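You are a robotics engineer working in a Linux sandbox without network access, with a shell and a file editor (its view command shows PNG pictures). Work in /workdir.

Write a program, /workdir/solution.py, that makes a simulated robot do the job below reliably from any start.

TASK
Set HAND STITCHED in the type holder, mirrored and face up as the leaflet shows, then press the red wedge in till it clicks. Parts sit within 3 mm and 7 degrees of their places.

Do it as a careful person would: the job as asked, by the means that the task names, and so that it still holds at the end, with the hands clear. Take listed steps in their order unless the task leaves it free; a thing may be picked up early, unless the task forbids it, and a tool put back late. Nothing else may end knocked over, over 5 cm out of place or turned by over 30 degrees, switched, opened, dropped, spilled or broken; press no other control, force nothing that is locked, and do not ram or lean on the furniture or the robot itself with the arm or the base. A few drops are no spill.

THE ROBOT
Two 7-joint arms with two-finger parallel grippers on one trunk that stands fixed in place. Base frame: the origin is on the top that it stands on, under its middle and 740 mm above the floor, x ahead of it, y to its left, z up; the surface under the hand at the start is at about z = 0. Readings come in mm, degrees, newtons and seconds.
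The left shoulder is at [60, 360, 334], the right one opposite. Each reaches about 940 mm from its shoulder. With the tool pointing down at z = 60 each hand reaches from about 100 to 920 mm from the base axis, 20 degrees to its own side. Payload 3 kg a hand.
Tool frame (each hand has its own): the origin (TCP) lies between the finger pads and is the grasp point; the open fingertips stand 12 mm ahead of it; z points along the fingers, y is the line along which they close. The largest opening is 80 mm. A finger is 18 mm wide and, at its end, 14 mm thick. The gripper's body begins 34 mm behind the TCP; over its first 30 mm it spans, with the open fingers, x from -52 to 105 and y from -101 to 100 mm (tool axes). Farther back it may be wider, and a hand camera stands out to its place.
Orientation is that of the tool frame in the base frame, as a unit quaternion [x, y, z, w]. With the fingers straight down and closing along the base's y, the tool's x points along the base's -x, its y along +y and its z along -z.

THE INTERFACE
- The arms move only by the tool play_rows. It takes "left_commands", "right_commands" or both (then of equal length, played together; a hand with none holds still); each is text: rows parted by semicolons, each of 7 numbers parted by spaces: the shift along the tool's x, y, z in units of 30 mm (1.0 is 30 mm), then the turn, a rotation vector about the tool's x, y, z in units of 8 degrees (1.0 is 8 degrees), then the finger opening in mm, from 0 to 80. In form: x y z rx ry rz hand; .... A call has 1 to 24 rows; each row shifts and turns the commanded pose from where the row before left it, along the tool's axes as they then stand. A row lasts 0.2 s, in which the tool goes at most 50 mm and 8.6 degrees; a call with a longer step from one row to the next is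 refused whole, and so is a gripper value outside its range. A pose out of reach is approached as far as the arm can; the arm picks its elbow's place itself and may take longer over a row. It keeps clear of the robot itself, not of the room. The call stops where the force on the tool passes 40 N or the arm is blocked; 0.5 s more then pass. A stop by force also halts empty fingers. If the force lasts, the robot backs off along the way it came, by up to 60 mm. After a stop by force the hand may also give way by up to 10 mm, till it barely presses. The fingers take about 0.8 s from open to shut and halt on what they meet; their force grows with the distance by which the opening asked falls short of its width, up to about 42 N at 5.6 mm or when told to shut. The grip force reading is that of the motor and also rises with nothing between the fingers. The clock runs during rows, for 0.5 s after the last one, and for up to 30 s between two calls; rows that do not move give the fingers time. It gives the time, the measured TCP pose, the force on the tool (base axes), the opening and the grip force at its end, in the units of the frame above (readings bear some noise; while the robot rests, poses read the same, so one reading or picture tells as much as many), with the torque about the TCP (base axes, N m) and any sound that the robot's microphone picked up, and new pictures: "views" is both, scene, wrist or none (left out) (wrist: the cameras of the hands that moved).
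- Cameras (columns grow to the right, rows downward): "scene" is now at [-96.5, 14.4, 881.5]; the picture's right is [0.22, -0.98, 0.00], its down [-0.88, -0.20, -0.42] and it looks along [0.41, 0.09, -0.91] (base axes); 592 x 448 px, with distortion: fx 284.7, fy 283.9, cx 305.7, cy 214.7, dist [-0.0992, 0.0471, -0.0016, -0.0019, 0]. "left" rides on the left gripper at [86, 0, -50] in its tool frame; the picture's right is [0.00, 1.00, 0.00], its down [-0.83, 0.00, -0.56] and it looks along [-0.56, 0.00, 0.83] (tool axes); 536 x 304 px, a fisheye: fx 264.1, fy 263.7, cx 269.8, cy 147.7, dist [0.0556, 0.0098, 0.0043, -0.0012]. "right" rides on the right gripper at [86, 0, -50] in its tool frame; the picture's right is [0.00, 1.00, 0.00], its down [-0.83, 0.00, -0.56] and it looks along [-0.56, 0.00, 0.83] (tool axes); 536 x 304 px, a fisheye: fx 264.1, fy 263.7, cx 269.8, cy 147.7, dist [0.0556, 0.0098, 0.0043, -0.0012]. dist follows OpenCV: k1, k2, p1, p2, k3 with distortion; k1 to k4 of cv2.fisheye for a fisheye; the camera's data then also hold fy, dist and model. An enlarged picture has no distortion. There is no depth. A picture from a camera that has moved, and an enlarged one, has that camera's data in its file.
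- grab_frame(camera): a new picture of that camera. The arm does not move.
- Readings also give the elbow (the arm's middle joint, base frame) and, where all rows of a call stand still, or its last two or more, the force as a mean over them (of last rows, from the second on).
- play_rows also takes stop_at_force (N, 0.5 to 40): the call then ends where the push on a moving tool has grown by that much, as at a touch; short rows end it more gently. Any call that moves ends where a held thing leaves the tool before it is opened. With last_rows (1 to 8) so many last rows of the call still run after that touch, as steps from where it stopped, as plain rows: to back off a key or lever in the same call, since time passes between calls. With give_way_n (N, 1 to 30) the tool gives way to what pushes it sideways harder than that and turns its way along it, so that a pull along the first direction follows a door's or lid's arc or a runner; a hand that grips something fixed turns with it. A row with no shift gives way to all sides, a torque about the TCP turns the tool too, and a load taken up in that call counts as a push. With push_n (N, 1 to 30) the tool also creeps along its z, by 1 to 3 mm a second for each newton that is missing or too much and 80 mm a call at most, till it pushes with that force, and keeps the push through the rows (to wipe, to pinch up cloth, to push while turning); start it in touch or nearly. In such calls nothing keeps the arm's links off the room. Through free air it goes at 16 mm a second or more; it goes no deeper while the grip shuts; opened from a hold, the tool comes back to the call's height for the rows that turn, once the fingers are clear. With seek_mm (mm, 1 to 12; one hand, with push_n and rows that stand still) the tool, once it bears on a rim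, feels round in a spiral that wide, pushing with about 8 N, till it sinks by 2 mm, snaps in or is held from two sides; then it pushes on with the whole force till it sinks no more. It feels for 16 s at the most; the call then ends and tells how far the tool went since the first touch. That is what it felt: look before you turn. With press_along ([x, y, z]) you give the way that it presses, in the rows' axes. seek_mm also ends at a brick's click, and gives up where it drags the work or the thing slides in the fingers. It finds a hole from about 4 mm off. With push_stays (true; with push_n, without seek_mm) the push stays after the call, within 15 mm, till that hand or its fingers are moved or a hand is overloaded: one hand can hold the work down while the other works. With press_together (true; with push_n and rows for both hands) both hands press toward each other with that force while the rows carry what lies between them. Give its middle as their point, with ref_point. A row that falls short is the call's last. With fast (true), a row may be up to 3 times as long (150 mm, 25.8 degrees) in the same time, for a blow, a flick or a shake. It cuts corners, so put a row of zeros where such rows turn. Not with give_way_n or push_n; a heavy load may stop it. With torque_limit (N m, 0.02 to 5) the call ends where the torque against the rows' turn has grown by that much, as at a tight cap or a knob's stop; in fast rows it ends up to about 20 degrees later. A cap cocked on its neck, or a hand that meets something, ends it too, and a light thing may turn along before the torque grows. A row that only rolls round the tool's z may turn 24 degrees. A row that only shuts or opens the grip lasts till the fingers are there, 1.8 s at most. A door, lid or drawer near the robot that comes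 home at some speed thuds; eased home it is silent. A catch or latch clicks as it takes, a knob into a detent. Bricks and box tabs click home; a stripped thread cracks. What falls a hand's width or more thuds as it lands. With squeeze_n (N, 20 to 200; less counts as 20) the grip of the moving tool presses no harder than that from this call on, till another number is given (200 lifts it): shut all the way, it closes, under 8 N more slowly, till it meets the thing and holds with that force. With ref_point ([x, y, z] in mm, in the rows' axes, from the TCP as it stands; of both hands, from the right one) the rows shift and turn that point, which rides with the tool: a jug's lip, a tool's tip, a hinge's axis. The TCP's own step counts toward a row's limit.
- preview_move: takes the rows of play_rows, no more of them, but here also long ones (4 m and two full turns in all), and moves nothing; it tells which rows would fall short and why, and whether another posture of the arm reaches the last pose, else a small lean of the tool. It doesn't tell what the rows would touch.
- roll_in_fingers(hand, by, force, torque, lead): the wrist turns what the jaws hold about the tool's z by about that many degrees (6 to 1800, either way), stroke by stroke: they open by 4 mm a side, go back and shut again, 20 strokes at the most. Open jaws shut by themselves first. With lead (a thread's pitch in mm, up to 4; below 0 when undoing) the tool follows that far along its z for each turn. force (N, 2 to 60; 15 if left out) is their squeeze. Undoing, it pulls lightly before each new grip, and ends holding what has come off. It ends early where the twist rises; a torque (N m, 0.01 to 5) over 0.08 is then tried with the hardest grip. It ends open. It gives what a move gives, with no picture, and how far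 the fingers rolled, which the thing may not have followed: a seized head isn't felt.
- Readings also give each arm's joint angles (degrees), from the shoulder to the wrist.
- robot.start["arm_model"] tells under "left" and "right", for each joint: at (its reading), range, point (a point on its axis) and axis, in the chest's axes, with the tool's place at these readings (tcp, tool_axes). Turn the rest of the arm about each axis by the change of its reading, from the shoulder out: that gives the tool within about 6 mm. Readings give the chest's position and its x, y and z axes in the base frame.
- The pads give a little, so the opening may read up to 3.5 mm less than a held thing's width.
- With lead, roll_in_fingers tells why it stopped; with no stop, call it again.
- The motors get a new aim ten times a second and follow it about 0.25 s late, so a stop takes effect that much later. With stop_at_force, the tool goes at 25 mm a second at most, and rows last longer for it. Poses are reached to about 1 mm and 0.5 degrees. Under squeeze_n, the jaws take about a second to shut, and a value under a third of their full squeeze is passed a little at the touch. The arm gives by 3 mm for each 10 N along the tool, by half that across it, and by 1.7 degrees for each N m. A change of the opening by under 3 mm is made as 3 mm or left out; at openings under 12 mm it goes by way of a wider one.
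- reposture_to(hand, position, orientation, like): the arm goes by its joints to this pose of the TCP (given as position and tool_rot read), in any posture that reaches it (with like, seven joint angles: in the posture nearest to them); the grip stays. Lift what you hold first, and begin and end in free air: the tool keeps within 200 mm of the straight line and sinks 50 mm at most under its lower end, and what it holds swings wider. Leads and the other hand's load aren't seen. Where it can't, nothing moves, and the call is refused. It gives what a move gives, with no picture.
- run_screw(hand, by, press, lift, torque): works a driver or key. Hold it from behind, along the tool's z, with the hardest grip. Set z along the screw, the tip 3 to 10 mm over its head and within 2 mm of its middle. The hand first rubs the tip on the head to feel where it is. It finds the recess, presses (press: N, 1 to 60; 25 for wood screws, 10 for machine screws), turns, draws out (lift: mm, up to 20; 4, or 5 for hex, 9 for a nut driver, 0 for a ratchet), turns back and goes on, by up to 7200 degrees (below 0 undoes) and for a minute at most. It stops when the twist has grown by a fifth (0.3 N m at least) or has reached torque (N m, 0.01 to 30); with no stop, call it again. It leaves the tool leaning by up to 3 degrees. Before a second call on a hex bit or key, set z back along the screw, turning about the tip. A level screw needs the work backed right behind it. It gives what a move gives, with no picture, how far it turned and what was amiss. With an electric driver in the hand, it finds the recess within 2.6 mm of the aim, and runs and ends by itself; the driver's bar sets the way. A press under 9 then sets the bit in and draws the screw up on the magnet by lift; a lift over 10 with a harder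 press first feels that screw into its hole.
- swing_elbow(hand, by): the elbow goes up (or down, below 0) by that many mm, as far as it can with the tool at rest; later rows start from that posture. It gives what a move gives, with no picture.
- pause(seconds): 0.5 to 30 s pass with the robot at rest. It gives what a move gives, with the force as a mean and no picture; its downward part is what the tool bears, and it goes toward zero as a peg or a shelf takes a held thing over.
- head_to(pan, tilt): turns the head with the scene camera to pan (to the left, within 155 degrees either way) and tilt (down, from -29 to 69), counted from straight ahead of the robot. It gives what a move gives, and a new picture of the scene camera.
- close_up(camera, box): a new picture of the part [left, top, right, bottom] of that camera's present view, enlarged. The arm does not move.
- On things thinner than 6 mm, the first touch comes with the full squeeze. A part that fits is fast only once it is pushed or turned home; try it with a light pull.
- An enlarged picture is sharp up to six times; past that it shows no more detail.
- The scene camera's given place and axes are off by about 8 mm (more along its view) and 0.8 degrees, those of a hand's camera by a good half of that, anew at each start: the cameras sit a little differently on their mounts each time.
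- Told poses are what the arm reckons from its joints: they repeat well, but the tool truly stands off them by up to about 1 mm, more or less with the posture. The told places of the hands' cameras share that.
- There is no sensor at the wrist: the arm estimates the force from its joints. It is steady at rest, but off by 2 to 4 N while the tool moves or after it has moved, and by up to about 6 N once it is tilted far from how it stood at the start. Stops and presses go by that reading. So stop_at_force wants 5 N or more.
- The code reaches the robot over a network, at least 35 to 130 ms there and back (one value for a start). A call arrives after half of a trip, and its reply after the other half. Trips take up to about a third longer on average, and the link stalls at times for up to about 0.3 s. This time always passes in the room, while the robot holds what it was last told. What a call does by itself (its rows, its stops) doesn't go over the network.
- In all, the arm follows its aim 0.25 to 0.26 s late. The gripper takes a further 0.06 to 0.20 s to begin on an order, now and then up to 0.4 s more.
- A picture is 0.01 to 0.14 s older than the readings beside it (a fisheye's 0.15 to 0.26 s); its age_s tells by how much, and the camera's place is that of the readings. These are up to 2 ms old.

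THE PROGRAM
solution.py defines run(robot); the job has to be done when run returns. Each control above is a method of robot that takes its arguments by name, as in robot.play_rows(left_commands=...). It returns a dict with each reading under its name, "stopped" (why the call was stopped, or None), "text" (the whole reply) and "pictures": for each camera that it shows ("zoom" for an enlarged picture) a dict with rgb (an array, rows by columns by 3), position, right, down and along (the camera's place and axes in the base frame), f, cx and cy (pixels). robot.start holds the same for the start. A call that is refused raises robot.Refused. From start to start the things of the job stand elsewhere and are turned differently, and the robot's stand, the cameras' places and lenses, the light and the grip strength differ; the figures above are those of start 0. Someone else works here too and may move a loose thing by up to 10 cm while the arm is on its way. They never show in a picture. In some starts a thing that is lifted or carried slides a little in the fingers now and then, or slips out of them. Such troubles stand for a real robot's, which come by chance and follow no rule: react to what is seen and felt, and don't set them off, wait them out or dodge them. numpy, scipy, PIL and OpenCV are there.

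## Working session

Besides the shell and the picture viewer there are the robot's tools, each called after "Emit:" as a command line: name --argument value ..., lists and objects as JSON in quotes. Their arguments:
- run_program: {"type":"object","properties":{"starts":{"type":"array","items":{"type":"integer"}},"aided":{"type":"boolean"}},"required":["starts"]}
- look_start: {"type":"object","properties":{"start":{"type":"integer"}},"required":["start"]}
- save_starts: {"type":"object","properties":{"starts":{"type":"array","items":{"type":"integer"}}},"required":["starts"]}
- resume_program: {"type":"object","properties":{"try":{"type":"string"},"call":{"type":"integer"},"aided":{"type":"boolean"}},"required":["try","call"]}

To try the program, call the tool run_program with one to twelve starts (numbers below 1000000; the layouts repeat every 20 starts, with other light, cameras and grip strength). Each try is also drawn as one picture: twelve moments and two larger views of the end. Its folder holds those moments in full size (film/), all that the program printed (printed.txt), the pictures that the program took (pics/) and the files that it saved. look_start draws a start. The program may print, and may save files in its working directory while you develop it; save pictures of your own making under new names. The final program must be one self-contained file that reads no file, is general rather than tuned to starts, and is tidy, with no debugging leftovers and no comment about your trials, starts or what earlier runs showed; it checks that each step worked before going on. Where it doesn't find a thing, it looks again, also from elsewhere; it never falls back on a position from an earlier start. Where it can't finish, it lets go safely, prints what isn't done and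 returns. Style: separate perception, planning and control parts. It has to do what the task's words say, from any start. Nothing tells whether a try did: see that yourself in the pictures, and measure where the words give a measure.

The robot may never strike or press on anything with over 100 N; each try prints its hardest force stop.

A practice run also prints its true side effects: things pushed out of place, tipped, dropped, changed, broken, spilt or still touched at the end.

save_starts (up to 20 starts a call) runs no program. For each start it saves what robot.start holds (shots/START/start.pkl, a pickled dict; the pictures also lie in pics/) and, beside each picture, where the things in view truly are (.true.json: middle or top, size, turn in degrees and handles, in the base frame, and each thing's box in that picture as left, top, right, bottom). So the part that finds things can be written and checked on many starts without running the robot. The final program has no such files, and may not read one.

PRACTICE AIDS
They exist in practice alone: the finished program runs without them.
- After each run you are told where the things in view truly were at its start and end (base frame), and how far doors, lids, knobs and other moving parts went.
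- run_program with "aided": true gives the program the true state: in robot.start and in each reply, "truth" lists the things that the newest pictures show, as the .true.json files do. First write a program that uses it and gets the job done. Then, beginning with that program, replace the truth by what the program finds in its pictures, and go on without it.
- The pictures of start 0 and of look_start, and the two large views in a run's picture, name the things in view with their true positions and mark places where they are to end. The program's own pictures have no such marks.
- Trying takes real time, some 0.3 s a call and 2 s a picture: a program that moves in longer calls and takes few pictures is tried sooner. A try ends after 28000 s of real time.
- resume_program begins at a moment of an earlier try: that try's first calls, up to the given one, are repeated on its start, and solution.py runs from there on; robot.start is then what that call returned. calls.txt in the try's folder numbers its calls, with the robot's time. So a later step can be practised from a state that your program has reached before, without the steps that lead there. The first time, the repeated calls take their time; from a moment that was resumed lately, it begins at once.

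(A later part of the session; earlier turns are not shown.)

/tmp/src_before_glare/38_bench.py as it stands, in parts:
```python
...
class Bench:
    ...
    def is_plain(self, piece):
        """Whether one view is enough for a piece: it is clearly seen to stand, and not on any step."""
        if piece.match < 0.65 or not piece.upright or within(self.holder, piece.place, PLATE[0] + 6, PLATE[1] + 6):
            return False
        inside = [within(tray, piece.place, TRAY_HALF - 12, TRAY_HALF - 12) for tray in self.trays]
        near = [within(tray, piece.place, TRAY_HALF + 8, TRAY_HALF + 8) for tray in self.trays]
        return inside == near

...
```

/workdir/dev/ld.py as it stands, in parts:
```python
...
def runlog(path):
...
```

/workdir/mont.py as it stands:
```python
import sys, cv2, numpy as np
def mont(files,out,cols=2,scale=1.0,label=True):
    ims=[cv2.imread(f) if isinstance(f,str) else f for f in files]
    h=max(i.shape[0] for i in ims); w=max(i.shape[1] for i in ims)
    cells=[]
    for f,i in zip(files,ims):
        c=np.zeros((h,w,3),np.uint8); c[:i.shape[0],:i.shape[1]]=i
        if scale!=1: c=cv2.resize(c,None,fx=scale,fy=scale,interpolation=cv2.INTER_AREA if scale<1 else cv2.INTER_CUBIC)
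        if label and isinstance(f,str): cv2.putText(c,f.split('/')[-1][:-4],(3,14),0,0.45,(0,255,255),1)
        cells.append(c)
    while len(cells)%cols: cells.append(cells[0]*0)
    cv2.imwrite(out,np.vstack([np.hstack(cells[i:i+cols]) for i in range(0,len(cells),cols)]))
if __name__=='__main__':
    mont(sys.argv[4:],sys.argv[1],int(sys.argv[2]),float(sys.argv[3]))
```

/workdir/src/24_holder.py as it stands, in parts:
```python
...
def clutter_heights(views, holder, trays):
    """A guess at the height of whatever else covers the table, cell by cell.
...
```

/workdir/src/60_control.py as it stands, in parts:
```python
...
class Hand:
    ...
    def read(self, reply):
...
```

```bash
cd /workdir && cat src/28_pieces.py src/29_fallen.py src/30_checks.py
```

```text
# ======================================================================================
# Perception: the pieces
# ======================================================================================

PIXEL = 0.5  # mm per pixel of a piece's close map
FACE_MARGIN = (1.2, 0.8)  # left out round a face, where other things may show
GLYPH_YAWS = tuple(np.arange(0.0, 360.0, 7.5))
LYING = (turn(y=90), turn(y=90) @ turn(z=90))
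FACE_DOWN = turn(x=180)
KINDS = {"brass": (UNREAD, "I"), "steel": (SPACER,), "red": (WEDGE,)}  # the blocks that differ in shape


def square_map(reach, pixel):
    steps = np.arange(-reach, reach + pixel / 2, pixel)
    return grid(steps, steps, [0.0])[:, :, 0]


def metal_maps(view, points):
    """How much each point looks like brass, steel and red paint; nan where it is hidden."""
    hues = sample(view.hues, view.project(points))
    shown = in_sight(view, points)
    red, blue = hues[..., 0], hues[..., 1]
    wooden = shown & (red - blue > 0.2)
    ground_red, ground_blue = np.median(hues[wooden], axis=0)[:2] if wooden.sum() > 50 else (0.25, -0.3)
    warmth = (red - blue) / (ground_red - ground_blue)
    maps = {
        "brass": np.clip((ground_blue - blue - 0.12) / 0.15, 0, 1) * (red < 0.75),
        "steel": np.clip((0.72 - warmth) / 0.3, 0, 1),
        "red": np.clip((red + blue - 0.25) / 0.3, 0, 1) * (red > 0.45),
    }
    return {metal: np.where(shown, values, np.nan).astype(np.float32) for metal, values in maps.items()}


def glyph(letter):
    """The mirrored letter on its type's face, at 10 pixels per mm round pixel (120, 120)."""
    canvas = np.zeros((241, 241), np.float32)
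    cv2.polylines(canvas, [np.int32(np.multiply(line, [-10, 10]) + 120) for line in STROKES[letter]], False, 1.0, 23)
    canvas[:60] = canvas[181:] = 0
    return canvas


def glyph_edges(letter, eye):
    """Points and directions on the outline that the raised letter shows to an eye, in its type's frame."""
    outlines, _ = cv2.findContours(np.uint8(glyph(letter)), cv2.RETR_LIST, cv2.CHAIN_APPROX_NONE)
    face = SHAPES[letter].half[2]
    rings = [np.insert((outline[::14, 0] - 120) / 10, 2, face, axis=1) for outline in outlines]
    points, directions = along_segments([pair for ring in rings for pair in loop(ring)], 2.0)
    far_side = (np.cross(UP, directions) * (eye - points)).sum(1) < 0
    return points + RELIEF * np.outer(far_side, UP), directions


@lru_cache(maxsize=None)
def glyph_bank(letters, yaws):
    """Each mirrored letter at each yaw as a unit pattern, its face's mask, and the shadings to be ignored.

    Broad shadings help to tell letters apart; where only one letter is sought, they count as glare.
    """
    patterns, masks, shadings = [], [], []
    for letter in letters:
        canvas = cv2.GaussianBlur(glyph(letter), (0, 0), 5)
        for yaw in yaws:
            local = apply(turn(z=-yaw), square_map(10.0, PIXEL))[..., :2]
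            mask = (np.abs(local) < SHAPES[letter].half[:2] - FACE_MARGIN).all(-1).ravel()
            x, y = local.reshape(-1, 2).T
            terms = [mask, mask * x, mask * y, mask * y**2] if len(letters) == 1 else [mask]
            smooth = np.linalg.qr(np.array(terms, float).T)[0]
            values = mask * sample(canvas, local * 10 + 120).ravel()
            patterns.append(unit(values - smooth @ (values @ smooth)))
            masks.append(mask)
            shadings.append(smooth.T)
    return np.float32(patterns), np.float32(masks), np.float32(np.stack(shadings, 1))


def read_face(view, piece, reach, letters, yaws):
    """The type whose letter shows best near a standing piece, with the correlation as its match."""
    patterns, masks, shadings = glyph_bank(letters, yaws)
    points = apply(piece.pose, square_map(10.0 + reach, PIXEL) + UP * (piece.shape.half[2] + 0.7 * RELIEF))
    shades = cv2.GaussianBlur(sample(view.tones, view.project(points))[..., 1], (0, 0), 0.6)
    windows = np.lib.stride_tricks.sliding_window_view(shades - shades.mean(), (41, 41)).reshape(-1, 41 * 41)
    spread = windows**2 @ masks.T - sum((windows @ shading.T) ** 2 for shading in shadings)
    scores = windows @ patterns.T / np.sqrt(spread + 0.2)
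    spot, pattern = np.unravel_index(scores.argmax(), scores.shape)
    letter, yaw = divmod(pattern, len(yaws))
    step = shift(*square_map(reach, PIXEL).reshape(-1, 3)[spot]) @ turn(z=yaws[yaw])
    return Piece(letters[letter], piece.pose @ step, float(scores.max()))


def silhouette(piece, eye, middle, reach, pixel):
    """The part of a level map that the piece's own colour covers; steel sides only mirror the ground."""
    parts = [apply(piece.pose, part) for part in piece.shape.parts]
    if piece.shape.metal == "steel":
        parts = [parts[0][parts[0][:, 2] > parts[0][:, 2].max() - 1.9]]
    mask = np.zeros((round(2 * reach / pixel) + 1,) * 2, np.uint8)
    for part in parts:
        flat = eye + (part - eye) * (middle[2] - eye[2]) / (part[:, 2:] - eye[2])
        corners = np.int32(((flat - middle)[:, 1::-1] + reach) / pixel * 16)
        cv2.fillConvexPoly(mask, cv2.convexHull(corners), 1, shift=4)
    return mask.astype(np.float32)


def by_outline(view, metal, middle, level):
    """For each way in which a piece of that metal can rest, the pose whose outline suits best."""
    colour = metal_maps(view, middle + square_map(38.0, PIXEL))[metal]
    if metal == "brass":
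        colour = np.maximum(colour, ndimage.grey_closing(np.nan_to_num(colour), size=(9, 9)))
    colour = np.nan_to_num(colour - 0.5)
    found = []
    for kind in KINDS[metal]:
        for rest in (np.eye(4), *LYING[:1 if kind == WEDGE else 2], FACE_DOWN):
            options = []
            for yaw in range(0, 360 if kind == WEDGE and rest is LYING[0] else 180, 10):
                piece = Piece(kind, shift(*middle) @ turn(z=yaw) @ rest).resting(level)
                mask = silhouette(piece, view.camera[:3, 3], middle, 28.0, PIXEL)
                gain = cv2.matchTemplate(colour, mask, cv2.TM_CCORR)
                step = square_map(10.0, PIXEL).reshape(-1, 3)[gain.argmax()]
                step *= (view.camera[2, 3] - piece.place[2]) / (view.camera[2, 3] - middle[2])
                options.append((gain.max() * PIXEL**2, Piece(kind, shift(*step) @ piece.pose, gain.max() / mask.sum())))
            found.append(max(options, key=lambda option: option[0]))
    return found


def shown_edges(view, piece, boxes):
    points, directions, normals = piece.shape.edges
    eye = apply(inverse(piece.pose), view.camera[:3, 3])
    toward = unit(eye - points)
    facing = (normals * toward[:, None]).sum(2) > 0.05
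    faint = facing.all(1) & ((normals[:, 0] * normals[:, 1]).sum(1) > 0.7) & (piece.shape.metal != "steel")
    shown = facing.any(1) & ~faint & in_sight(view, apply(piece.pose, points), boxes)
    height, radius = piece.shape.knob
    if piece.kind in STROKES:
        height, radius = RELIEF, 6.0
    if height:
        raised = (piece.pose @ shift(z=piece.shape.half[2]), (-radius, -radius, 0), (radius, radius, height))
        shown &= ~hidden(view.camera[:3, 3], apply(piece.pose, points), [raised])
    if piece.kind in STROKES and toward[0, 2] > 0.15:
        letter, strokes = glyph_edges(piece.kind, eye)
        points, directions = np.vstack([points, letter]), np.vstack([directions, strokes])
        shown = np.concatenate([shown, in_sight(view, apply(piece.pose, letter), boxes)])
    return points[shown], directions[shown]


def fit_resting(view, piece, boxes=()):
    """The piece, moved on its level to where its edges are seen, with the share of them found."""
    points, directions = shown_edges(view, piece, boxes)
    if len(points) < 25:
        return Piece(piece.kind, piece.pose, 0.0)

    def moved(step):
        return piece.moved(shift(step[0], step[1]) @ turn(z=step[2])).pose

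    step, (matches,) = fit_edges([(view, points, directions)], lambda step: [(moved(step), view.camera)],
                                 (1.5, 1.5, 6.0), (1.6, 1.0, 0.6))
    return Piece(piece.kind, moved(step), float(matches.mean()))


def identify(view, metal, middle, level, boxes):
    """The piece resting on that level that best suits a patch of that metal's colour, or None."""
    outlines = by_outline(view, metal, middle, level)
    top = max(gain for gain, _ in outlines)
    if top < 35.0:
        return None
    if metal == "brass":
        stand = best_scored((gain, piece) for gain, piece in outlines if piece.upright)
        read = read_face(view, stand, 6.0, "".join(STROKES), GLYPH_YAWS)
        found = fit_resting(view, read, boxes)
        if read.match > 0.66 and found.match > 0.45:
            return found
    fits = []
    for gain, piece in outlines:
        if gain > 0.75 * top and piece.match > 0.25 and not (metal == "brass" and piece.upright):
            fit = fit_resting(view, piece, boxes)
            fits.append((fit.match + 1.5 * gain / top + 0.04 * fit.upright, fit))
    return best_scored(fits)


def find_pieces(view, around, reach, bench):
    """The pieces, not yet known to the bench, that a view shows within reach of a point."""
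    middle, eye = np.array([*around[:2], 14.0]), view.camera[:3, 3]
    points = middle + square_map(reach + 30.0, 1.0)
    on_plate = eye + (points - eye) * (PLATE[2] - eye[2]) / (middle[2] - eye[2])
    alike = {"brass": False, "red": within(bench.holder @ MARK, on_plate, 10.0, 7.0),
             "steel": within(bench.holder, on_plate, PLATE[0] + 5.0, PLATE[1] + 5.0)}
    pieces, covered = [], np.zeros(points.shape[:2], np.float32)

    def cover(piece):
        mask = silhouette(piece, eye, middle, reach + 30.0, 1.0)
        np.maximum(covered, cv2.dilate(mask, np.ones((5, 5))), out=covered)

    for piece in bench.row + bench.loose:
        cover(piece)
    for metal, colour in sorted(metal_maps(view, points).items()):
        colour = np.nan_to_num(colour) * (1 - covered) * (1 - alike[metal])
        labels, _ = ndimage.label(ndimage.binary_opening(colour > 0.5, iterations=2))
        colour[ndimage.binary_dilation((np.bincount(labels.ravel()) > 2600)[labels] & (labels > 0), iterations=6)] = 0
        tried = np.linalg.norm(points - middle, axis=2) > reach * 1.42
        for _ in range(40):
            strength = cv2.GaussianBlur(colour * (1 - covered), (0, 0), 4.0) * ~tried
            if strength.max() < 0.3:
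                break
            spot = points.reshape(-1, 3)[strength.argmax()]
            tried |= np.linalg.norm(points - spot, axis=2) < 10.0
            level, boxes = bench.level_at(spot), bench.boxes() + [other.box for other in pieces]
            piece = None if level is None else identify(view, metal, spot, level, boxes)
            if piece is None or not in_sight(view, piece.corners).all():
                continue
            if not bench.is_free(piece.place):
                piece = Piece(KINDS[metal][0], shift(*spot), min(piece.match, 0.5)).resting(level)
            if all(np.linalg.norm(piece.place - other.place) > 8.0 for other in pieces):
                pieces.append(piece)
                cover(piece)
    return pieces


# ======================================================================================
# Perception: a fallen piece, in any pose, from close views from several sides
# ======================================================================================

CUBE = 21  # half the side of a piece's edge pattern, in cells of 1 mm
ROAM = 18  # how far from the given point a fallen piece is sought


@lru_cache(maxsize=None)
def attitudes():
    """Evenly spread turns of a block, leaving out those that give the same outline."""
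    turns = Rotation.random(20000, random_state=0).as_matrix()
    return turns[(turns[:, 2, 2] > 0) & (turns[:, 2, 1] > 0)]


def attitude_support(view, shape, middle, offsets, boxes):
    """How much picture edge lies under a block's edges, for each attitude and each offset from the middle."""
    centre, scale = view.project(middle), view.scale(middle)
    span = CUBE + 2 * ROAM
    pixels = centre + scale * square_map(span, 1.0)[..., :2]
    grain = sample(cv2.GaussianBlur(view.grain, (0, 0), 0.6 * scale), pixels)
    grain[hidden(view.camera[:3, 3], view.on_level(pixels, middle[2] + 5.0), boxes)] = 0.0
    points, directions, normals = (part[::2] for part in shape.edges)
    eyes = (view.camera[:3, 3] - middle) @ attitudes()
    shown = (np.einsum("pfk,ak->apf", normals, unit(eyes)) > 0.1).any(2)
    ends = [view.project(middle + end @ attitudes().transpose(0, 2, 1)) for end in (points, points + 0.1 * directions)]
    cells = np.clip(np.round((ends[0] - centre) / scale).astype(int) + CUBE, 0, 2 * CUBE)
    patterns = np.zeros((len(eyes), 2 * CUBE + 1, 2 * CUBE + 1, 2), np.float32)
    patterns[np.nonzero(shown)[0], cells[shown][:, 0], cells[shown][:, 1]] = doubled((ends[1] - ends[0])[shown])
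    windows = np.lib.stride_tricks.sliding_window_view(grain, patterns.shape[1:])[:, :, 0]
    steps = np.round((view.project(middle + offsets) - centre) / scale).astype(int)
    used, index = np.unique(np.clip(steps + 2 * ROAM, 0, 4 * ROAM), axis=0, return_inverse=True)
    support = patterns.reshape(len(eyes), -1) @ windows[used[:, 0], used[:, 1]].reshape(len(used), -1).T
    return support[:, index.ravel()]


def fit_free(views, piece, boxes):
    """The piece, moved in any way to where its edges are seen, with the share of them found."""
    for reaches in ((2.0, 1.3), (0.9, 0.6)):
        sightings = [(view, *shown_edges(view, piece, boxes)) for view in views]
        if min(len(points) for _, points, _ in sightings) < 10:
            return Piece(piece.kind, piece.pose, 0.0)

        def arrange(step):
            cameras = [view.camera @ shift(*slip) for view, slip in zip(views, step[6:].reshape(-1, 2))]
            return [(nudged(piece.pose, step[:6]), camera) for camera in cameras]

        step, matches = fit_edges(sightings, arrange, (3.0,) * 3 + (10.0,) * 3 + (0.4,) * 2 * len(views), reaches)
        piece = Piece(piece.kind, nudged(piece.pose, step[:6]), float(np.concatenate(matches).mean()))
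    return piece


def locate(views, metal, middle, bench):
    """The piece of that metal near a point, other than the known ones, or None."""
    steps = np.arange(-ROAM, ROAM + 0.1, 1.5)
    offsets = grid(steps, steps, steps).reshape(-1, 3)
    offsets = offsets[(np.linalg.norm(offsets[:, :2], axis=1) <= ROAM) & bench.is_free(middle + offsets)]
    boxes, fits = bench.boxes(), []
    for kind in KINDS[metal] if len(offsets) else ():
        support = sum(attitude_support(view, SHAPES[kind], middle, offsets, boxes) for view in views)
        best, scores = support.argmax(1), support.max(1)
        for _ in range(4):
            axes, offset = attitudes()[scores.argmax()], offsets[best[scores.argmax()]]
            found = fit_free(views, Piece(kind, pose(middle + offset, axes)), boxes)
            fits += [found, fit_free(views, Piece(kind, found.pose @ FACE_DOWN), boxes)]
            scores[np.abs((attitudes() * axes).sum(1)).min(1) > 0.95] = -np.inf
    fits = [fit for fit in fits if fit.match > 0.7 and bench.is_free(fit.place)]
    found = best_scored((fit.match - 0.12 * (fit.kind == "I"), fit) for fit in fits)
    if found and metal == "brass" and abs(found.pose[2, 2]) > 0.9:
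        stand = found if found.pose[2, 2] > 0 else Piece(found.kind, found.pose @ FACE_DOWN)
        reads = [read_face(view, stand, 1.5, "".join(STROKES), (0.0, 180.0)) for view in views]
        read = max(reads, key=lambda read: read.match)
        return read if read.match > 0.66 else found
    return found
# ======================================================================================
# Perception: checking a piece where it is expected
# ======================================================================================


def find_again(view, piece, boxes):
    """A loose piece as a close view shows it, within a few mm of where it is expected; or None."""
    if piece.kind in STROKES and piece.upright:
        read = read_face(view, piece, 6.0, piece.kind, (-7.5, 0.0, 7.5))
        found = fit_resting(view, read, boxes)
        return found if read.match > 0.55 and found.match > 0.5 else None
    fits, offsets = [], square_map(4.5, 0.5).reshape(-1, 3)
    for guess in [piece] + [Piece(SPACER, piece.pose @ FACE_DOWN)] * (piece.kind == SPACER and piece.upright):
        points, directions = shown_edges(view, guess, boxes)
        if len(points):
            support = edge_support(view, apply(guess.pose, points), directions @ guess.pose[:3, :3].T, offsets, 0.4)
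            fits.append(fit_resting(view, guess.moved(shift(*offsets[support.argmax()])), boxes))
    return best_scored((fit.match + 0.05 * fit.upright, fit) for fit in fits if fit.match > 0.5)


def fit_held(view, held, play):
    """The piece between the fingers, in the tool's frame; it may have slid by about play (mm)."""
    view = view.placed(np.eye(4), view.mount)
    points, directions = shown_edges(view, held, ())
    if len(points) < 25:
        return Piece(held.kind, held.pose, 0.0)
    steps = np.arange(-2 * play, 2 * play + 0.1, 0.5)
    offsets = grid(steps, [0.0], steps).reshape(-1, 3)
    options = []
    for pitch in np.arange(-6 * play, 6 * play + 0.1, 3.0):
        frame = held.moved(turn(y=pitch)).pose
        support = edge_support(view, apply(frame, points), directions @ frame[:3, :3].T, offsets, 0.25)
        support -= 0.3 * (offsets**2).sum(1) / play**2 + 0.03 * (pitch / play) ** 2
        options.append((support.max(), shift(*offsets[support.argmax()]) @ frame))
    rough = Piece(held.kind, best_scored(options))
    points, directions = shown_edges(view, rough, ())

    def moved(step):
        return rough.moved(shift(*step[:3]) @ turn(y=step[3])).pose

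    step, (matches,) = fit_edges([(view, points, directions)], lambda step: [(moved(step), view.camera)],
                                 (0.5, 0.3, 0.5, 2.0), (0.9, 0.5))
    return Piece(held.kind, moved(step), float(matches.mean()))


def rim_likeness(view, holder, piece):
    """Whether a piece's top, in hue or in brightness, is like the holder's blue plate (0) or its steel rim (1)."""
    looks, height = [], piece.corners[:, 2].max()
    for ys, z in ((range(-5, 6, 2), height), ((-24, -22, 22, 24), PLATE[2]), ((-12, 12), RIM_OUTSIDE[2])):
        points = grid(piece.place[0] + np.linspace(-1.0, 3.5, 6), ys, [z]).reshape(-1, 3)
        red, blue, light = sample(view.hues, view.project(apply(holder, points))).T
        looks.append([np.median(red - blue), np.median(light)])
    top, plate, rim = np.array(looks)
    return ((top - plate) / np.maximum(rim - plate, [0.06, 0.4])).max()


def find_set(view, holder, index):
    """The piece at that place of the line, in the holder's frame, or None."""
    nominal = line_piece(index)
    piece = nominal.carried_by(holder)
    if piece.shape.metal == "brass":
        found = read_face(view, piece, 5.0, piece.kind, (0.0,)).seen_from(holder)
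        return found if found.match > 0.6 and abs(found.place[1]) < 2.0 else None
    x, y, z = piece.shape.half
    points, directions = along_segments([[(end, -y, z), (end, y, z)] for end in (-x, x)], 1.0, 1.0)
    steps = np.arange(-4.0 if index else -2.0, 6.1, 0.25)
    support = edge_support(view, apply(piece.pose, points), directions @ holder[:3, :3].T,
                           np.outer(steps, holder[:3, 0]), 0.3) / len(points) - 0.015 * steps**2
    found = Piece(piece.kind, nominal.pose @ shift(steps[support.argmax()]), support.max())
    if piece.kind == SPACER:
        shown = rim_likeness(view, holder, nominal) > 0.45
    else:
        knob = apply(holder @ found.pose, square_map(3.0, 1.0) + UP * piece.shape.corners[:, 2].max())
        shown = np.median(sample(view.hues, view.project(knob))[..., :2].sum(-1)) > 0.14
    return found if shown and found.match > 0.3 else None
```

```bash
cd /workdir && cat dev/trace.py dev/sub.py dev/ld.py dev/sum.sh dev/final.py dev/t_leaf.py; ls dev runs
```

```text
# ---------------- dev tracing (not part of the solution) ----------------
import pickle, time as _time, traceback as _tb
np.set_printoptions(precision=1, suppress=True, linewidth=220)
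_OUT = open('out.txt', 'w'); _LOG = []; _T = [0.0]; _CALL=[0]; _TRUTH=[None]; _NPIC=[0]
def P(*a): print(f'{_T[0]:6.1f} #{_CALL[0]}', *a, file=_OUT, flush=True)
def _s(x):
    if isinstance(x, Piece): return f"<{x.kind} {x.place} h{heading(x.pose):.1f} z{x.pose[2,:3]*10} m{x.match:.2f}>"
    if isinstance(x, np.ndarray) and x.shape == (4, 4): return f"[{x[:3,3]} h{heading(x):.1f} l{np.degrees(np.arcsin(np.clip(x[2,0],-1,1))):.1f}]"
    if isinstance(x, View): return f"v{getattr(x,'n','?')}"
    if isinstance(x, Carry): return f"Carry({x.cost:.2f} {x.hand} {_s(x.piece)} {_s(x.pick)} -> {_s(x.put)} {x.sets})"
    if isinstance(x, (list, tuple)): return '(' + ', '.join(map(_s, x)) + ')'
    if isinstance(x, (float, np.floating)): return f"{x:.2f}"
    if isinstance(x, Hand): return x.name
    return str(x)
def _freeze(x):
    if isinstance(x, View): return ('V', x.n, x.tool, x.mount)
    if isinstance(x, Piece): return ('P', x.kind, x.pose.copy(), x.match)
    if isinstance(x, list): return [_freeze(y) for y in x]
    if isinstance(x, tuple): return ('T', [_freeze(y) for y in x])
    if isinstance(x, Bench): return ('B', x.holder.copy(), x.trays, x.clutter.astype(np.float16), [_freeze(p) for p in x.loose], x.count)
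    if callable(x): return None
    return x
_VIEWS=[]; _DEPTH=[0]
def _wrap(name, show=lambda a: ''):
    f = globals()[name]
    def g(*a):
        _DEPTH[0]+=1; t=_time.process_time()
        try: r = f(*a)
        finally: _DEPTH[0]-=1
        if not _DEPTH[0]:
            _LOG.append((name, [_freeze(x) for x in a], _freeze(r)))
            P('  ', name, _s(a[0]), show(a), '=>', _s(r), f'({_time.process_time()-t:.1f}s)')
        return r
    globals()[name] = g
for _n, _sh in (('fit_mount', lambda a: ''), ('spot_holder', lambda a: ''), ('spot_trays', lambda a: ''), ('fit_holder', lambda a: _s(a[1])), ('find_pieces', lambda a: ''), ('locate', lambda a: f'{a[1]} {a[2]}'),
                ('find_again', lambda a: _s(a[1])), ('fit_held', lambda a: _s(a[1])), ('find_set', lambda a: f'{a[2]} nominal {line_piece(a[2]).place[0]:.1f}')):
    _wrap(_n, _sh)
_look = Hand.look
def _l(self, box=None):
    v = _look(self, box); v.n = len(_VIEWS); _VIEWS.append({k: x for k, x in v.__dict__.items()}); _VIEWS[-1]['hand']=self.name; _VIEWS[-1]['truth']=_TRUTH[0]; return v
Hand.look = _l
_move = Hand.move
def _m(self, *path, **k):
    r='exc'
    try: r = _move(self, *path, **k); return r
    finally:
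        e = difference(path[-1], self.tool) if path else np.zeros(6)
        P('    move', self.name, _s(path[-1]) if path else '', len(path), k.get('stop_at_force', ''), 'err', e, 'F', self.force, 'gap', self.gap, 'q', np.round(self.joints).astype(int), r or '', self.heard)
Hand.move = _m
_next = Planner.next_carry
def _n(self, *a):
    t=_time.process_time(); r = _next(self, *a); P('PLAN', self.bench.count, _s(r), f'({_time.process_time()-t:.1f}s)'); return r
Planner.next_carry = _n
def _ti(self, *a): Exception.__init__(self, *a); P('TROUBLE', *a)
Trouble.__init__ = _ti
class _Robot:
    def __init__(s, r): s._r = r; s.start = r.start; s.Refused = r.Refused
    def __getattr__(s, n):
        def f(**k):
            r = getattr(s._r, n)(**k); _T[0] = r.get('t', _T[0]); _CALL[0]+=1; _TRUTH[0]=r.get('truth')
            if n not in('play_rows','close_up','grab_frame'): P('   ', n, r['stopped'], np.round(r[k.get('hand','left')+'_joint angles']))
            return r
        return f
_run = run
def run(robot):
    try: _run(_Robot(robot))
    except BaseException: P(_tb.format_exc()); raise
    finally:
        P('END')
        for v in _VIEWS: v['rgb']=cv2.imencode('.png',v['rgb'])[1]
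        pickle.dump((_LOG, _VIEWS), open('log.pkl', 'wb'))
def sub(p,a,b):
    p='/workdir/src/'+p; s=open(p).read(); assert s.count(a)==1,(p,a,s.count(a)); open(p,'w').write(s.replace(a,b))
def between(p,a,b,new):
    p='/workdir/src/'+p; s=open(p).read(); assert s.count(a)==1,(p,a,s.count(a)); i=s.index(a); j=s.index(b,i+1) if b else len(s); open(p,'w').write(s[:i]+new+s[j:])
import glob,pickle,sys,time
for f in sorted(glob.glob('/workdir/src/*.py')):
    exec(compile(open(f).read(),f,'exec'))
sys.path.insert(0,'/workdir')
from mont import mont
np.set_printoptions(precision=2,suppress=True,linewidth=200)
def mkview(d):
    v=View.__new__(View); v.__dict__.update(d); return v
def load(path):
    log,T=pickle.load(open(path,'rb'))
    return [(t,h,mkview(d)) for t,h,d in log],T
def bgr(v): return np.ascontiguousarray(v.rgb[...,::-1])
def survey(s): return load(glob.glob(f'/workdir/runs/01[12]_start{s}/log.pkl')[0])
def ortho(v,x0,x1,y0,y1,z,res):
    X,Y=np.meshgrid(np.arange(x1,x0,-res),np.arange(y1,y0,-res),indexing='ij')
    px=v.project(np.stack([X,Y,X*0+z],-1)).astype(np.float32)
    return cv2.remap(bgr(v),px[...,0],px[...,1],cv2.INTER_CUBIC)
def calibrated(s):
    import os
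    f=f'/tmp/cal{s}.pkl'; L,T=survey(s)
    if not os.path.exists(f): pickle.dump({hh:fit_mount([v for tg,h,v in L if tg=='f80' and h==hh]) for hh in HANDS},open(f,'wb'))
    M=pickle.load(open(f,'rb'))
    for tg,h,v in L: v.mount=M[h]
    return L,T
DEBUG=False
def draw(v,pieces,img=None):
    i=bgr(v).copy() if img is None else img
    for p in pieces:
        pts,_=shown_edges(v,p,())
        for x,y in v.project(apply(p.pose,pts)): cv2.circle(i,(int(x*4),int(y*4)),3,(0,255,0),-1,cv2.LINE_AA,2)
        x,y=v.project(p.place); cv2.putText(i,f"{p.kind}{'' if p.upright else ' L' if p.pose[2,2]>-.5 else ' D'} {p.match:.2f}",(int(x)+10,int(y)-25),0,.55,(255,255,0),2)
    return i
def runlog(path):
    L,V=pickle.load(open(sorted(glob.glob(f'/workdir/runs/{path}*/log.pkl'),key=len)[0],'rb'))
    vs=[]
    for d in V:
        d=dict(d); d['rgb']=cv2.imdecode(d['rgb'],-1); vs.append(mkview(d))
    def thaw(x):
        if isinstance(x,tuple) and x and isinstance(x[0],str):
            if x[0]=='V': return vs[x[1]].placed(x[2],x[3])
            if x[0]=='P': return Piece(*x[1:])
            if x[0]=='B': return Bench(x[1],x[2],x[3].astype(np.float32),thaw(x[4]),x[5])
            if x[0]=='T' and len(x)==2: return tuple(thaw(y) for y in x[1])
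        if isinstance(x,list): return [thaw(y) for y in x]
        return x
    return [(n,thaw(a),thaw(r)) for n,a,r in L],vs
def sheet(imgs,cols,out='/workdir/v.png',scale=1):
    h=max(i.shape[0] for i in imgs); w=max(i.shape[1] for i in imgs); rows=-(-len(imgs)//cols)
    S=np.zeros((rows*h,cols*w,3),np.uint8)
    for k,i in enumerate(imgs): S[k//cols*h:k//cols*h+i.shape[0],k%cols*w:k%cols*w+i.shape[1]]=i
    cv2.imwrite(out,cv2.resize(S,None,fx=scale,fy=scale,interpolation=cv2.INTER_AREA) if scale!=1 else S)
def label(i,t): cv2.putText(i,str(t),(5,20),0,.6,(0,0,255),2); return i
#!/bin/sh
# summary of runs: plans (short), troubles, stops
for d in /workdir/runs/$1*; do echo "== $d $(cat $d/printed.txt | tail -1)"; grep -E "${2:-TROUBLE|stopped|Error|PLAN.*False|None \(.*s\)$}" $d/out.txt | sed -E 's/z\[[^]]*\]//g; s/err \[[^]]*\]//; s/  +/ /g; s/stopped in row/STOP/; s/the force on the tool changed.*/guard/' | cut -c1-${3:-200}; done
# python dev/final.py RUN... : the last two views of each try, straightened to the holder
exec(open('/workdir/dev/t_set.py').read().split("if __name__")[0])
ims=[]
for run in runs(sys.argv[1:]):
    L,V=runlog(run); n,a,r=[c for c in L if c[0]=='fit_holder' and len(c[1][0])==2][-1]
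    pts=grid(np.arange(24,-24,-.25),np.arange(-130,130,.25),[38.])[:,:,0][...,[1,0,2]]
    w=apply(r[0],pts); half=pts.shape[1]//2
    ims.append(label(np.hstack([sample(bgr(v),v.project(w[:,s])) for v,s in zip(a[0],(slice(half),slice(half,None)))]),run[4:]))
sheet(ims,2 if len(ims)>4 else 1,scale=.75 if len(ims)>4 else 1)
exec(open('/workdir/dev/ld.py').read())
DEBUG=True
ims=[]
def one(name,ov):
    f=spot_leaflet(ov); print(name,None if f is None else (apply(f,[96.5,0,0])[:2].round(),round(heading(f)-90)))
    if f is None: return
    pts,_=along_segments(loop(np.array([[0,-210,0],[0,210,0],[140,210,265],[140,-210,265]])),12)
    v=max(ov,key=lambda v:in_sight(v,apply(f,pts)).sum()); im=bgr(v).copy()
    for x,y in v.project(apply(f,pts)): cv2.circle(im,(int(x),int(y)),2,(0,255,0),-1)
    return label(im,name)
for s in range(20,40):
    L,T=calibrated(s); tags=sorted({t for t,h,v in L}); 
    if s==20: print(tags)
    ov=[v for t,h,v in L if t.startswith('ov') or t.startswith('wide')]
    if ov: ims.append(one(s,ov))
for r in sorted(glob.glob('/workdir/runs/019*')+glob.glob('/workdir/runs/02*')):
    r=r.split('/')[-1]; L,V=runlog(r)
    for k,e in enumerate([x for x in L if x[0]=='spot_holder'][:4]):
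        im=one(r,e[1][0])
sheet([i for i in ims if i is not None],5,scale=.5)
dev:
base.py
chaos.py
drops.py
dropset.py
e1.py
e10.py
e2.py
e3.py
e4.py
e5.py
e6.py
e7.py
e8.py
e9.py
final.py
fit1.py
ld.py
mk_bench.py
probe.py
show.py
sub.py
sum.sh
t_cal.py
t_dims.py
t_drop.py
t_elb.py
t_fing.py
t_fing2.py
t_fs.py
t_glare.py
t_held.py
t_held2.py
t_held3.py
t_hold.py
t_hue.py
t_ik.py
t_keep.py
t_leaf.py
t_loc.py
t_pc.py
t_plan.py
t_read.py
t_set.py
t_shape.py
t_sp.py
t_tab.py
t_tray.py
t_wall.py
t_why.py
t_x.py
trace.py
util.py

runs:
002_start1
003_start0
004_start0
005_start0
006_start0
007_start0
008_start1
008_start12
008_start16
008_start17
008_start18
008_start29
009_start0
010_start0
011_start20
011_start21
011_start22
011_start23
011_start24
011_start25
011_start26
011_start27
011_start28
011_start29
012_start30
012_start31
012_start32
012_start33
012_start34
012_start35
012_start36
012_start37
012_start38
012_start39
013_start40
013_start48
013_start52
014_start0
015_start0
016_start14
017_start0
017_start14
018_start0
018_start14
018_start2
018_start3
019_start101
019_start105
019_start108
019_start109
019_start115
019_start118
020_start102
020_start106
020_start110
020_start113
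021_start101
021_start103
021_start104
021_start107
022_start120
022_start121
022_start122
022_start123
022_start124
022_start125
022_start126
022_start127
022_start128
022_start129
023_start140
023_start141
023_start142
023_start143
023_start144
023_start145
023_start146
023_start147
023_start148
023_start149
024_start150
024_start151
024_start152
024_start153
024_start154
024_start155
024_start156
024_start157
024_start158
024_start159
024_start160
025_start16
```

```bash
cd /workdir && cat dev/t_plan.py; cat dev/chaos.py; cp -r src /tmp/src_before_ctx
```

```text
exec(open('dev/ld.py').read())
B=pickle.load(open('/tmp/benches.pkl','rb'))
for s in map(int,sys.argv[1:] or range(20,40)):
    st=pickle.load(open(f'shots/{s%20}/start.pkl','rb')); pl=Planner({h:ArmModel(st,h) for h in HANDS})
    F,trays,cl,ps=B[s]; b=pl.bench=Bench(F,trays,cl,[Piece(*p) for p in ps]); busy='right'; out=''; t0=time.time()
    out+=' '.join(str(v and v[0][0]) for v in [pl.view(F[:3,3],300,busy)]+[pl.view(t[:3,3],260,busy) for t in trays])+' | '
    for it in range(24):
        if b.count==16: break
        c=pl.next_carry(busy)
        if c is None: out+=f' {LINE[b.count]}:NONE'; b.count+=1; continue
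        busy=c.hand; held=in_fingers(c.pick,c.piece); b.loose.remove(c.piece)
        (j,),_=pl.arms[busy].solve([c.pick])
        r=pl.route(busy,shift(z=32)@c.pick,j[6],shift(z=36)@c.put,15,held)
        hi=max(x[2,3] for x in r)
        out+=f" {c.piece.kind}{'' if c.sets else '>' if c.pick[2,2]<-.999 else '(%.0f,%.0f)'%tuple(np.degrees(np.arcsin(c.pick[2,:2])))}{busy[0]}{c.cost:.1f}"+(f'^{hi:.0f}' if hi>80 else '')+('v' if len(r)>5 else '')
        if c.sets: b.count+=1
        else:
            p=held.carried_by(c.put); ax=np.abs(p.pose[2,:3]).argmax(); v=p.pose[:3,ax]*np.sign(p.pose[2,ax])
            p=p.moved(pose(axes=Rotation.align_vectors([UP],[v])[0].as_matrix())); b.loose.append(p.resting(b.level_at(p.place)))
    print(s,out,f'{time.time()-t0:.0f}s',flush=True)

# ---- dev: drop held pieces now and then at awkward places, to exercise the recovery ----
_rng = None; _left = [3]
_insert = Typesetter.insert
def _chaos_insert(self, hand, carry):
    global _rng
    b = self.bench
    if _rng is None: _rng = np.random.default_rng(int(abs(hand.tool[0, 3]) * 1000) % 9973)
    if _left[0] and b.count >= 3 and _rng.uniform() < 0.4:
        _left[0] -= 1
        x = line_piece(b.count).place[0] + _rng.uniform(-30, 15)
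        spot = apply(b.holder, [x, _rng.uniform(-12, 12), 0])
        self.go(hand, shift(*(spot - carry.put[:3, 3])[:2], _rng.uniform(18, 30)) @ carry.put @ turn(z=_rng.uniform(-25, 25)))
        P('DROP', hand.held.kind, spot, x)
        hand.opening = 26
        hand.move(hand.aim, settle=4); hand.held = None
        raise Trouble('chaos')
    return _insert(self, hand, carry)
Typesetter.insert = _chaos_insert
```

```bash
cd /workdir && ls /tmp/benches.pkl && cat dev/mk_bench.py && sed -i 's/pl.view(F\[:3,3\],300,busy)/pl.view(F[:3,3],300,busy,(30.,15.),())/; s/pl.view(t\[:3,3\],260,busy)/pl.view(t[:3,3],260,busy,(30.,15.),())/' dev/t_plan.py && (time timeout 560 python dev/mk_bench.py) 2>&1 | tail -5
```

```text
/tmp/benches.pkl
exec(open('dev/ld.py').read())
B={}
for s in range(20,40):
    L,T=calibrated(s); W=[v for tg,h,v in L if tg in('wide','mid')]
    F=spot_holder(W); trays=spot_trays(W); b=Bench(F,trays,clutter_heights(W,F,trays))
    for t in T:
        n=t['name']; k=n[7].upper() if n.startswith('letter') else '_' if n.startswith('spacer') else None
        if k: b.note([Piece(k,shift(*t['centre'])@turn(z=t['yaw'])).resting(5)])
    tr=sorted(trays,key=lambda t:t[1,3])
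    red=blend(table_hues(W[2:],14),np.nan); red=np.nan_to_num(red[...,0]+red[...,1])*within(tr[0],TABLE,85,85); w=TABLE.reshape(-1,3)[cv2.GaussianBlur(red,(0,0),2).argmax()]
    rng=np.random.default_rng(s)
    b.note([Piece('#',shift(*w)@turn(z=rng.uniform(0,360))@(LYING[0] if s%20 in(1,5,8,9,15,18,19) else np.eye(4))).resting(5),Piece('L',tr[0]).resting(5),Piece('P',tr[1]).resting(5)])
    print(s,''.join(sorted(p.kind+('' if p.upright else "'") for p in b.loose)),b.missing(),flush=True)
    B[s]=(F,trays,b.clutter,[(p.kind,p.pose) for p in b.loose])
pickle.dump(B,open('/tmp/benches.pkl','wb'))
AttributeError: 'Bench' object has no attribute 'note'

real	0m3.937s
user	0m3.988s
sys	0m0.080s
```

```bash
cd /workdir && cat > dev/mk_bench.py <<'E'
exec(open('dev/ld.py').read())
B={}
for s in range(140,160):
    L,V=runlog(f'02[34]_start{s}')
    W=[c for c in L if c[0]=='spot_holder'][0][1][0]
    k=[i for i,c in enumerate(L) if c[0]=='find_again']
    fp=[c for c in (L[k[0]:] if k else L) if c[0]=='find_pieces']
    c=fp[0] if k else fp[1]
    b=c[1][3]; loose=b.loose+([] if k else [p for p in c[2] if b.is_plain(p)])
    print(s,b.count,''.join(sorted(p.kind+('' if p.upright else "'") for p in loose)),flush=True)
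    B[s-120]=(b.holder,b.trays,clutter_heights(W,b.holder,b.trays),[(p.kind,p.pose) for p in loose])
pickle.dump(B,open('/tmp/benches.pkl','wb'))
E
python dev/mk_bench.py && cp /tmp/benches.pkl /tmp/benches_old.pkl && (OMP_NUM_THREADS=1 python dev/t_plan.py $(seq 20 29) > /tmp/plan_old_a.txt & OMP_NUM_THREADS=1 python dev/t_plan.py $(seq 30 39) > /tmp/plan_old_b.txt; wait; cat /tmp/plan_old_?.txt)
```

```text
140 0 #ACDDEHHILNPSTT___
141 0 #'ACDDEHHILNPSTT___
142 0 #ACDDEHHILNPSTT___
143 0 #ACDDEHHILNPSTT___
144 0 #ACDDEHHILNPSTT___
145 0 #'ACDDEHHILNPSTT___
146 0 #ACDDEHHILNPSTT___
147 0 #ACDDEHHILNPSTT___
148 0 #'ACDDEHHILNPSTT___
149 0 #'ACDDEHHILNPSTT___
150 0 #ACDDEHHILNPSTT___
151 0 #ACDDEHHILNPSTT___
152 0 #ACDDEHHILNPSTT___
153 0 #ACDDEHHILNPSTT___
154 0 #ACDDEHHILNPSTT___
155 0 #'ACDDEHHILNPSTT___
156 0 #ACDDEHHILNPSTT___
157 0 #ACDDEHHILNPSTT___
158 0 ACDDEHHILNPSTT___
159 0 #'ACDDEHHILNPSTT___
20 r r r |  _l0.8 Dr0.8 El0.7 Hl0.6 Cl0.6 Tl0.6 Il0.5 T>r2.2 Tr0.6 Sl0.5 _r1.3 D(-0,-12)r3.9 Dr0.4 Nr0.4 Ar0.4 Hr1.4 _>r2.0 _r0.4 #l0.4 5s
21 r r r |  _l0.4 Dr0.5 El0.6 Hl0.8 Cl0.8 Tl2.0 Ir0.7 T>r2.3 Tr0.4 Sr1.5 _r1.3 D(-0,-12)r3.6 Dr0.4 N>r1.9 Nr0.4 Ar0.6 H(25,5)r4.5 Hr0.3 _(-0,-12)r3.9 _r0.3 #(45,0)l1.9 #r2.0 7s
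22 r r r |  _r0.4 Dr0.4 El0.8 Hr0.5 Cl1.0 Tl1.1 Il1.3 T>r2.2 Tr0.5 Sl1.5 _r0.5 D(-0,-12)r3.4 Dr0.5 Nr0.5 Ar0.5 H>l2.6v Hr0.8 _l2.7 #l3.0 5s
23 r r r |  _r1.5 Dr0.4 E>l2.3 Er0.7 Hl1.7v Cl1.6 Tl2.5 I>l2.3 Ir0.8 T(-0,6)r2.8 Tr0.3 Sl1.1 _l0.9 D(-0,-12)r4.7 Dr0.3 Nr0.3 Ar0.3 Hr2.1 _>r2.1 _r0.4 #l0.5 7s
24 r r r |  _r0.7 Dr0.6 El0.8 Hl0.8 Cl1.1 Tl1.2 Ir0.8 T>r2.1 Tr0.3 Sr2.3 _r2.9 D(-0,-12)r3.5 Dr0.3 N>r1.9 Nr0.3 Ar0.7 H(-0,-12)r3.9 Hr0.3 _>l2.9 _r1.2 #>l2.9 #r1.1 8s
25 r r r |  _r0.6 Dr0.3 Er1.6 H>l2.1 Hr0.3 Cr1.6 Tr2.7 Ir0.9 T>r2.0 Tr0.3 Sr2.9 _l2.0 D(-0,-12)r3.4 Dr0.3 N>r1.9 Nr0.3 Ar0.3 H(25,0)l4.0 Hr0.3 _(-0,-12)r3.9 _r0.3 #>l2.8 #(45,0)l1.0 #l0.7 10s
26 r r r |  _r1.2 Dr0.3 El1.2 Hl1.1 Cl2.0 Tl1.0 Il1.0 T>r2.2 Tr0.6 Sl0.9 _l0.8 D(-0,-12)r4.2 Dr0.8 Nr0.9 Ar1.1 Hr2.5 _>r3.2 _r1.6v #l0.5 5s
27 r r r |  _r0.5 Dr0.4 El0.8 Hl0.9 Cl1.0 Tr0.5 Ir1.6 Tl1.6 Sl2.0 _r0.5 Dr0.6 Nr0.3 Ar0.5 Hr0.8 _>l2.1 _r0.4 #>l2.2 #r0.6 4s
28 r r r |  _l0.5 Dr1.4 El0.7 Hl0.5 Cl0.6 Tl0.6 Il0.4 T>r2.4 Tr0.7 Sl0.6 _r0.6 D(-0,-12)r3.4 Dr0.6 Nr0.5 Ar0.5 Hr0.6 _r0.5 #>l2.9 #(45,0)r1.1^90 #r0.4 5s
29 r r r |  _r0.4 Dr0.3 El0.5 Hl0.7 Cl1.6 Tl0.6 Il0.6 T>r2.1 Tr0.4 Sl0.7 _l0.8 D(-0,-12)r3.2 Dr0.5 Nr0.4 Ar0.5 Hr0.6 _r0.6 #>l2.5 #(-30,0)l0.8 #l0.9 5s
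30 r r r |  _r0.4 Dr0.4 El0.5 Hl0.6 Cl0.6 Tl0.6 Il0.7 T>r2.2 Tr0.5 Sl0.8 _r0.6 D(-0,-12)r3.6 Dr0.6 Nr0.5 Ar0.6 Hr0.9 _l2.3 #l1.4 4s
31 r r r |  _r0.4 Dr0.5 El0.7 Hr0.7 Cl0.9 Tl1.1 Il1.2 T(-0,-6)r2.4 Tr0.3 Sl1.8 _r0.8 D(-0,12)r3.8 Dr0.6 Nr0.3 Ar0.6 H>l2.3 Hr0.5 _>l2.2 _r0.5 #>l2.1 #r0.5 7s
32 r r r |  _r0.8 Dr0.7 El0.8 Hl0.8 Cl0.6 Tl0.6 I>l2.4 Il0.5 T>r2.2 Tr0.5 Sl0.5 _l0.5 D(-0,-12)r3.3 Dr0.5 Nr0.4 Ar0.4 Hr0.6 _r0.5 #l0.3 5s
33 r r r |  _r0.8 Dr0.7 El2.1 Hl0.8 Cl1.1 Tl1.2 Il0.9 T>r2.2 Tr0.4 Sl2.2 _r0.6 D(-0,-12)r3.5 Dr0.4 Nr0.3 Ar0.4 Hr0.7 _l1.1 #l1.0 4s
34 r r r |  _r0.4 Dr0.3 El2.1 Hr0.6 Cl1.4 Tr0.4 Il0.9 Tl0.8 Sl0.7 _r0.5 Dr1.2 Nr0.4 Ar0.4 Hl0.4 _l0.3 #l0.3 3s
35 r r r |  _r0.9 Dr0.5 Er2.2 Hl1.9 Cr1.5 Tr1.7 Ir0.9 T>r2.1 Tr0.4 Sl1.5 _l1.3 D(-0,-12)r3.5 Dr0.4 N>r1.9 Nr0.3 Ar0.4 H(25,-5)l4.1^90 Hr0.3 _(25,5)r4.1 _r0.3 #>l2.6 #(45,0)l0.8 #r0.4 8s
36 r r r |  _(25,0)l3.0 _r0.3 Dr0.5 Er1.4 H>l2.1 Hr0.3 Cr1.0 T>l2.1 Tr0.3 Ir0.7 T(-0,-12)r3.1 Tr0.3 Sr1.4 _r2.5 D(25,0)r4.2 Dr0.4 N>r2.0 Nr0.3 Ar0.4 H(25,0)l4.0 Hr0.3 _(25,5)r4.9 _r0.3 #l1.2 13s
37 r r r |  _r0.4 Dr0.3 E>l2.2 Er0.6 Hr1.3 Cr1.6 T>r2.0 Tr0.3 Ir1.5 Tr2.1 Sl1.6 _r0.4 D(-0,-12)r3.3 Dr0.3 Nr0.3 Ar0.3 Hl0.6 _l0.5 #l0.5 6s
38 r r l |  _:NONE Dr0.4 E(-0,-18)l4.9 El0.3v Hr0.4 Cl0.3 Tl0.3 Il0.3 Tr0.7 Sl0.3 _l0.7 Dr1.2 Nr1.5 Ar1.9 H>l2.4 Hl0.3 _l1.6 #:NONE 13s
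39 r r l |  _l0.8 Dr0.6 El0.6 Hr1.5 Cl0.4 Tr1.1 Il0.4 T>l2.0 Tl0.4 Sl0.4 _r1.8 Dr2.1 Nr2.3 Al2.5 H>l2.3 Hl0.4 _>r2.2 _l0.7 #(-0,6)l4.1 #(45,0)l1.1 #l0.4 6s
```

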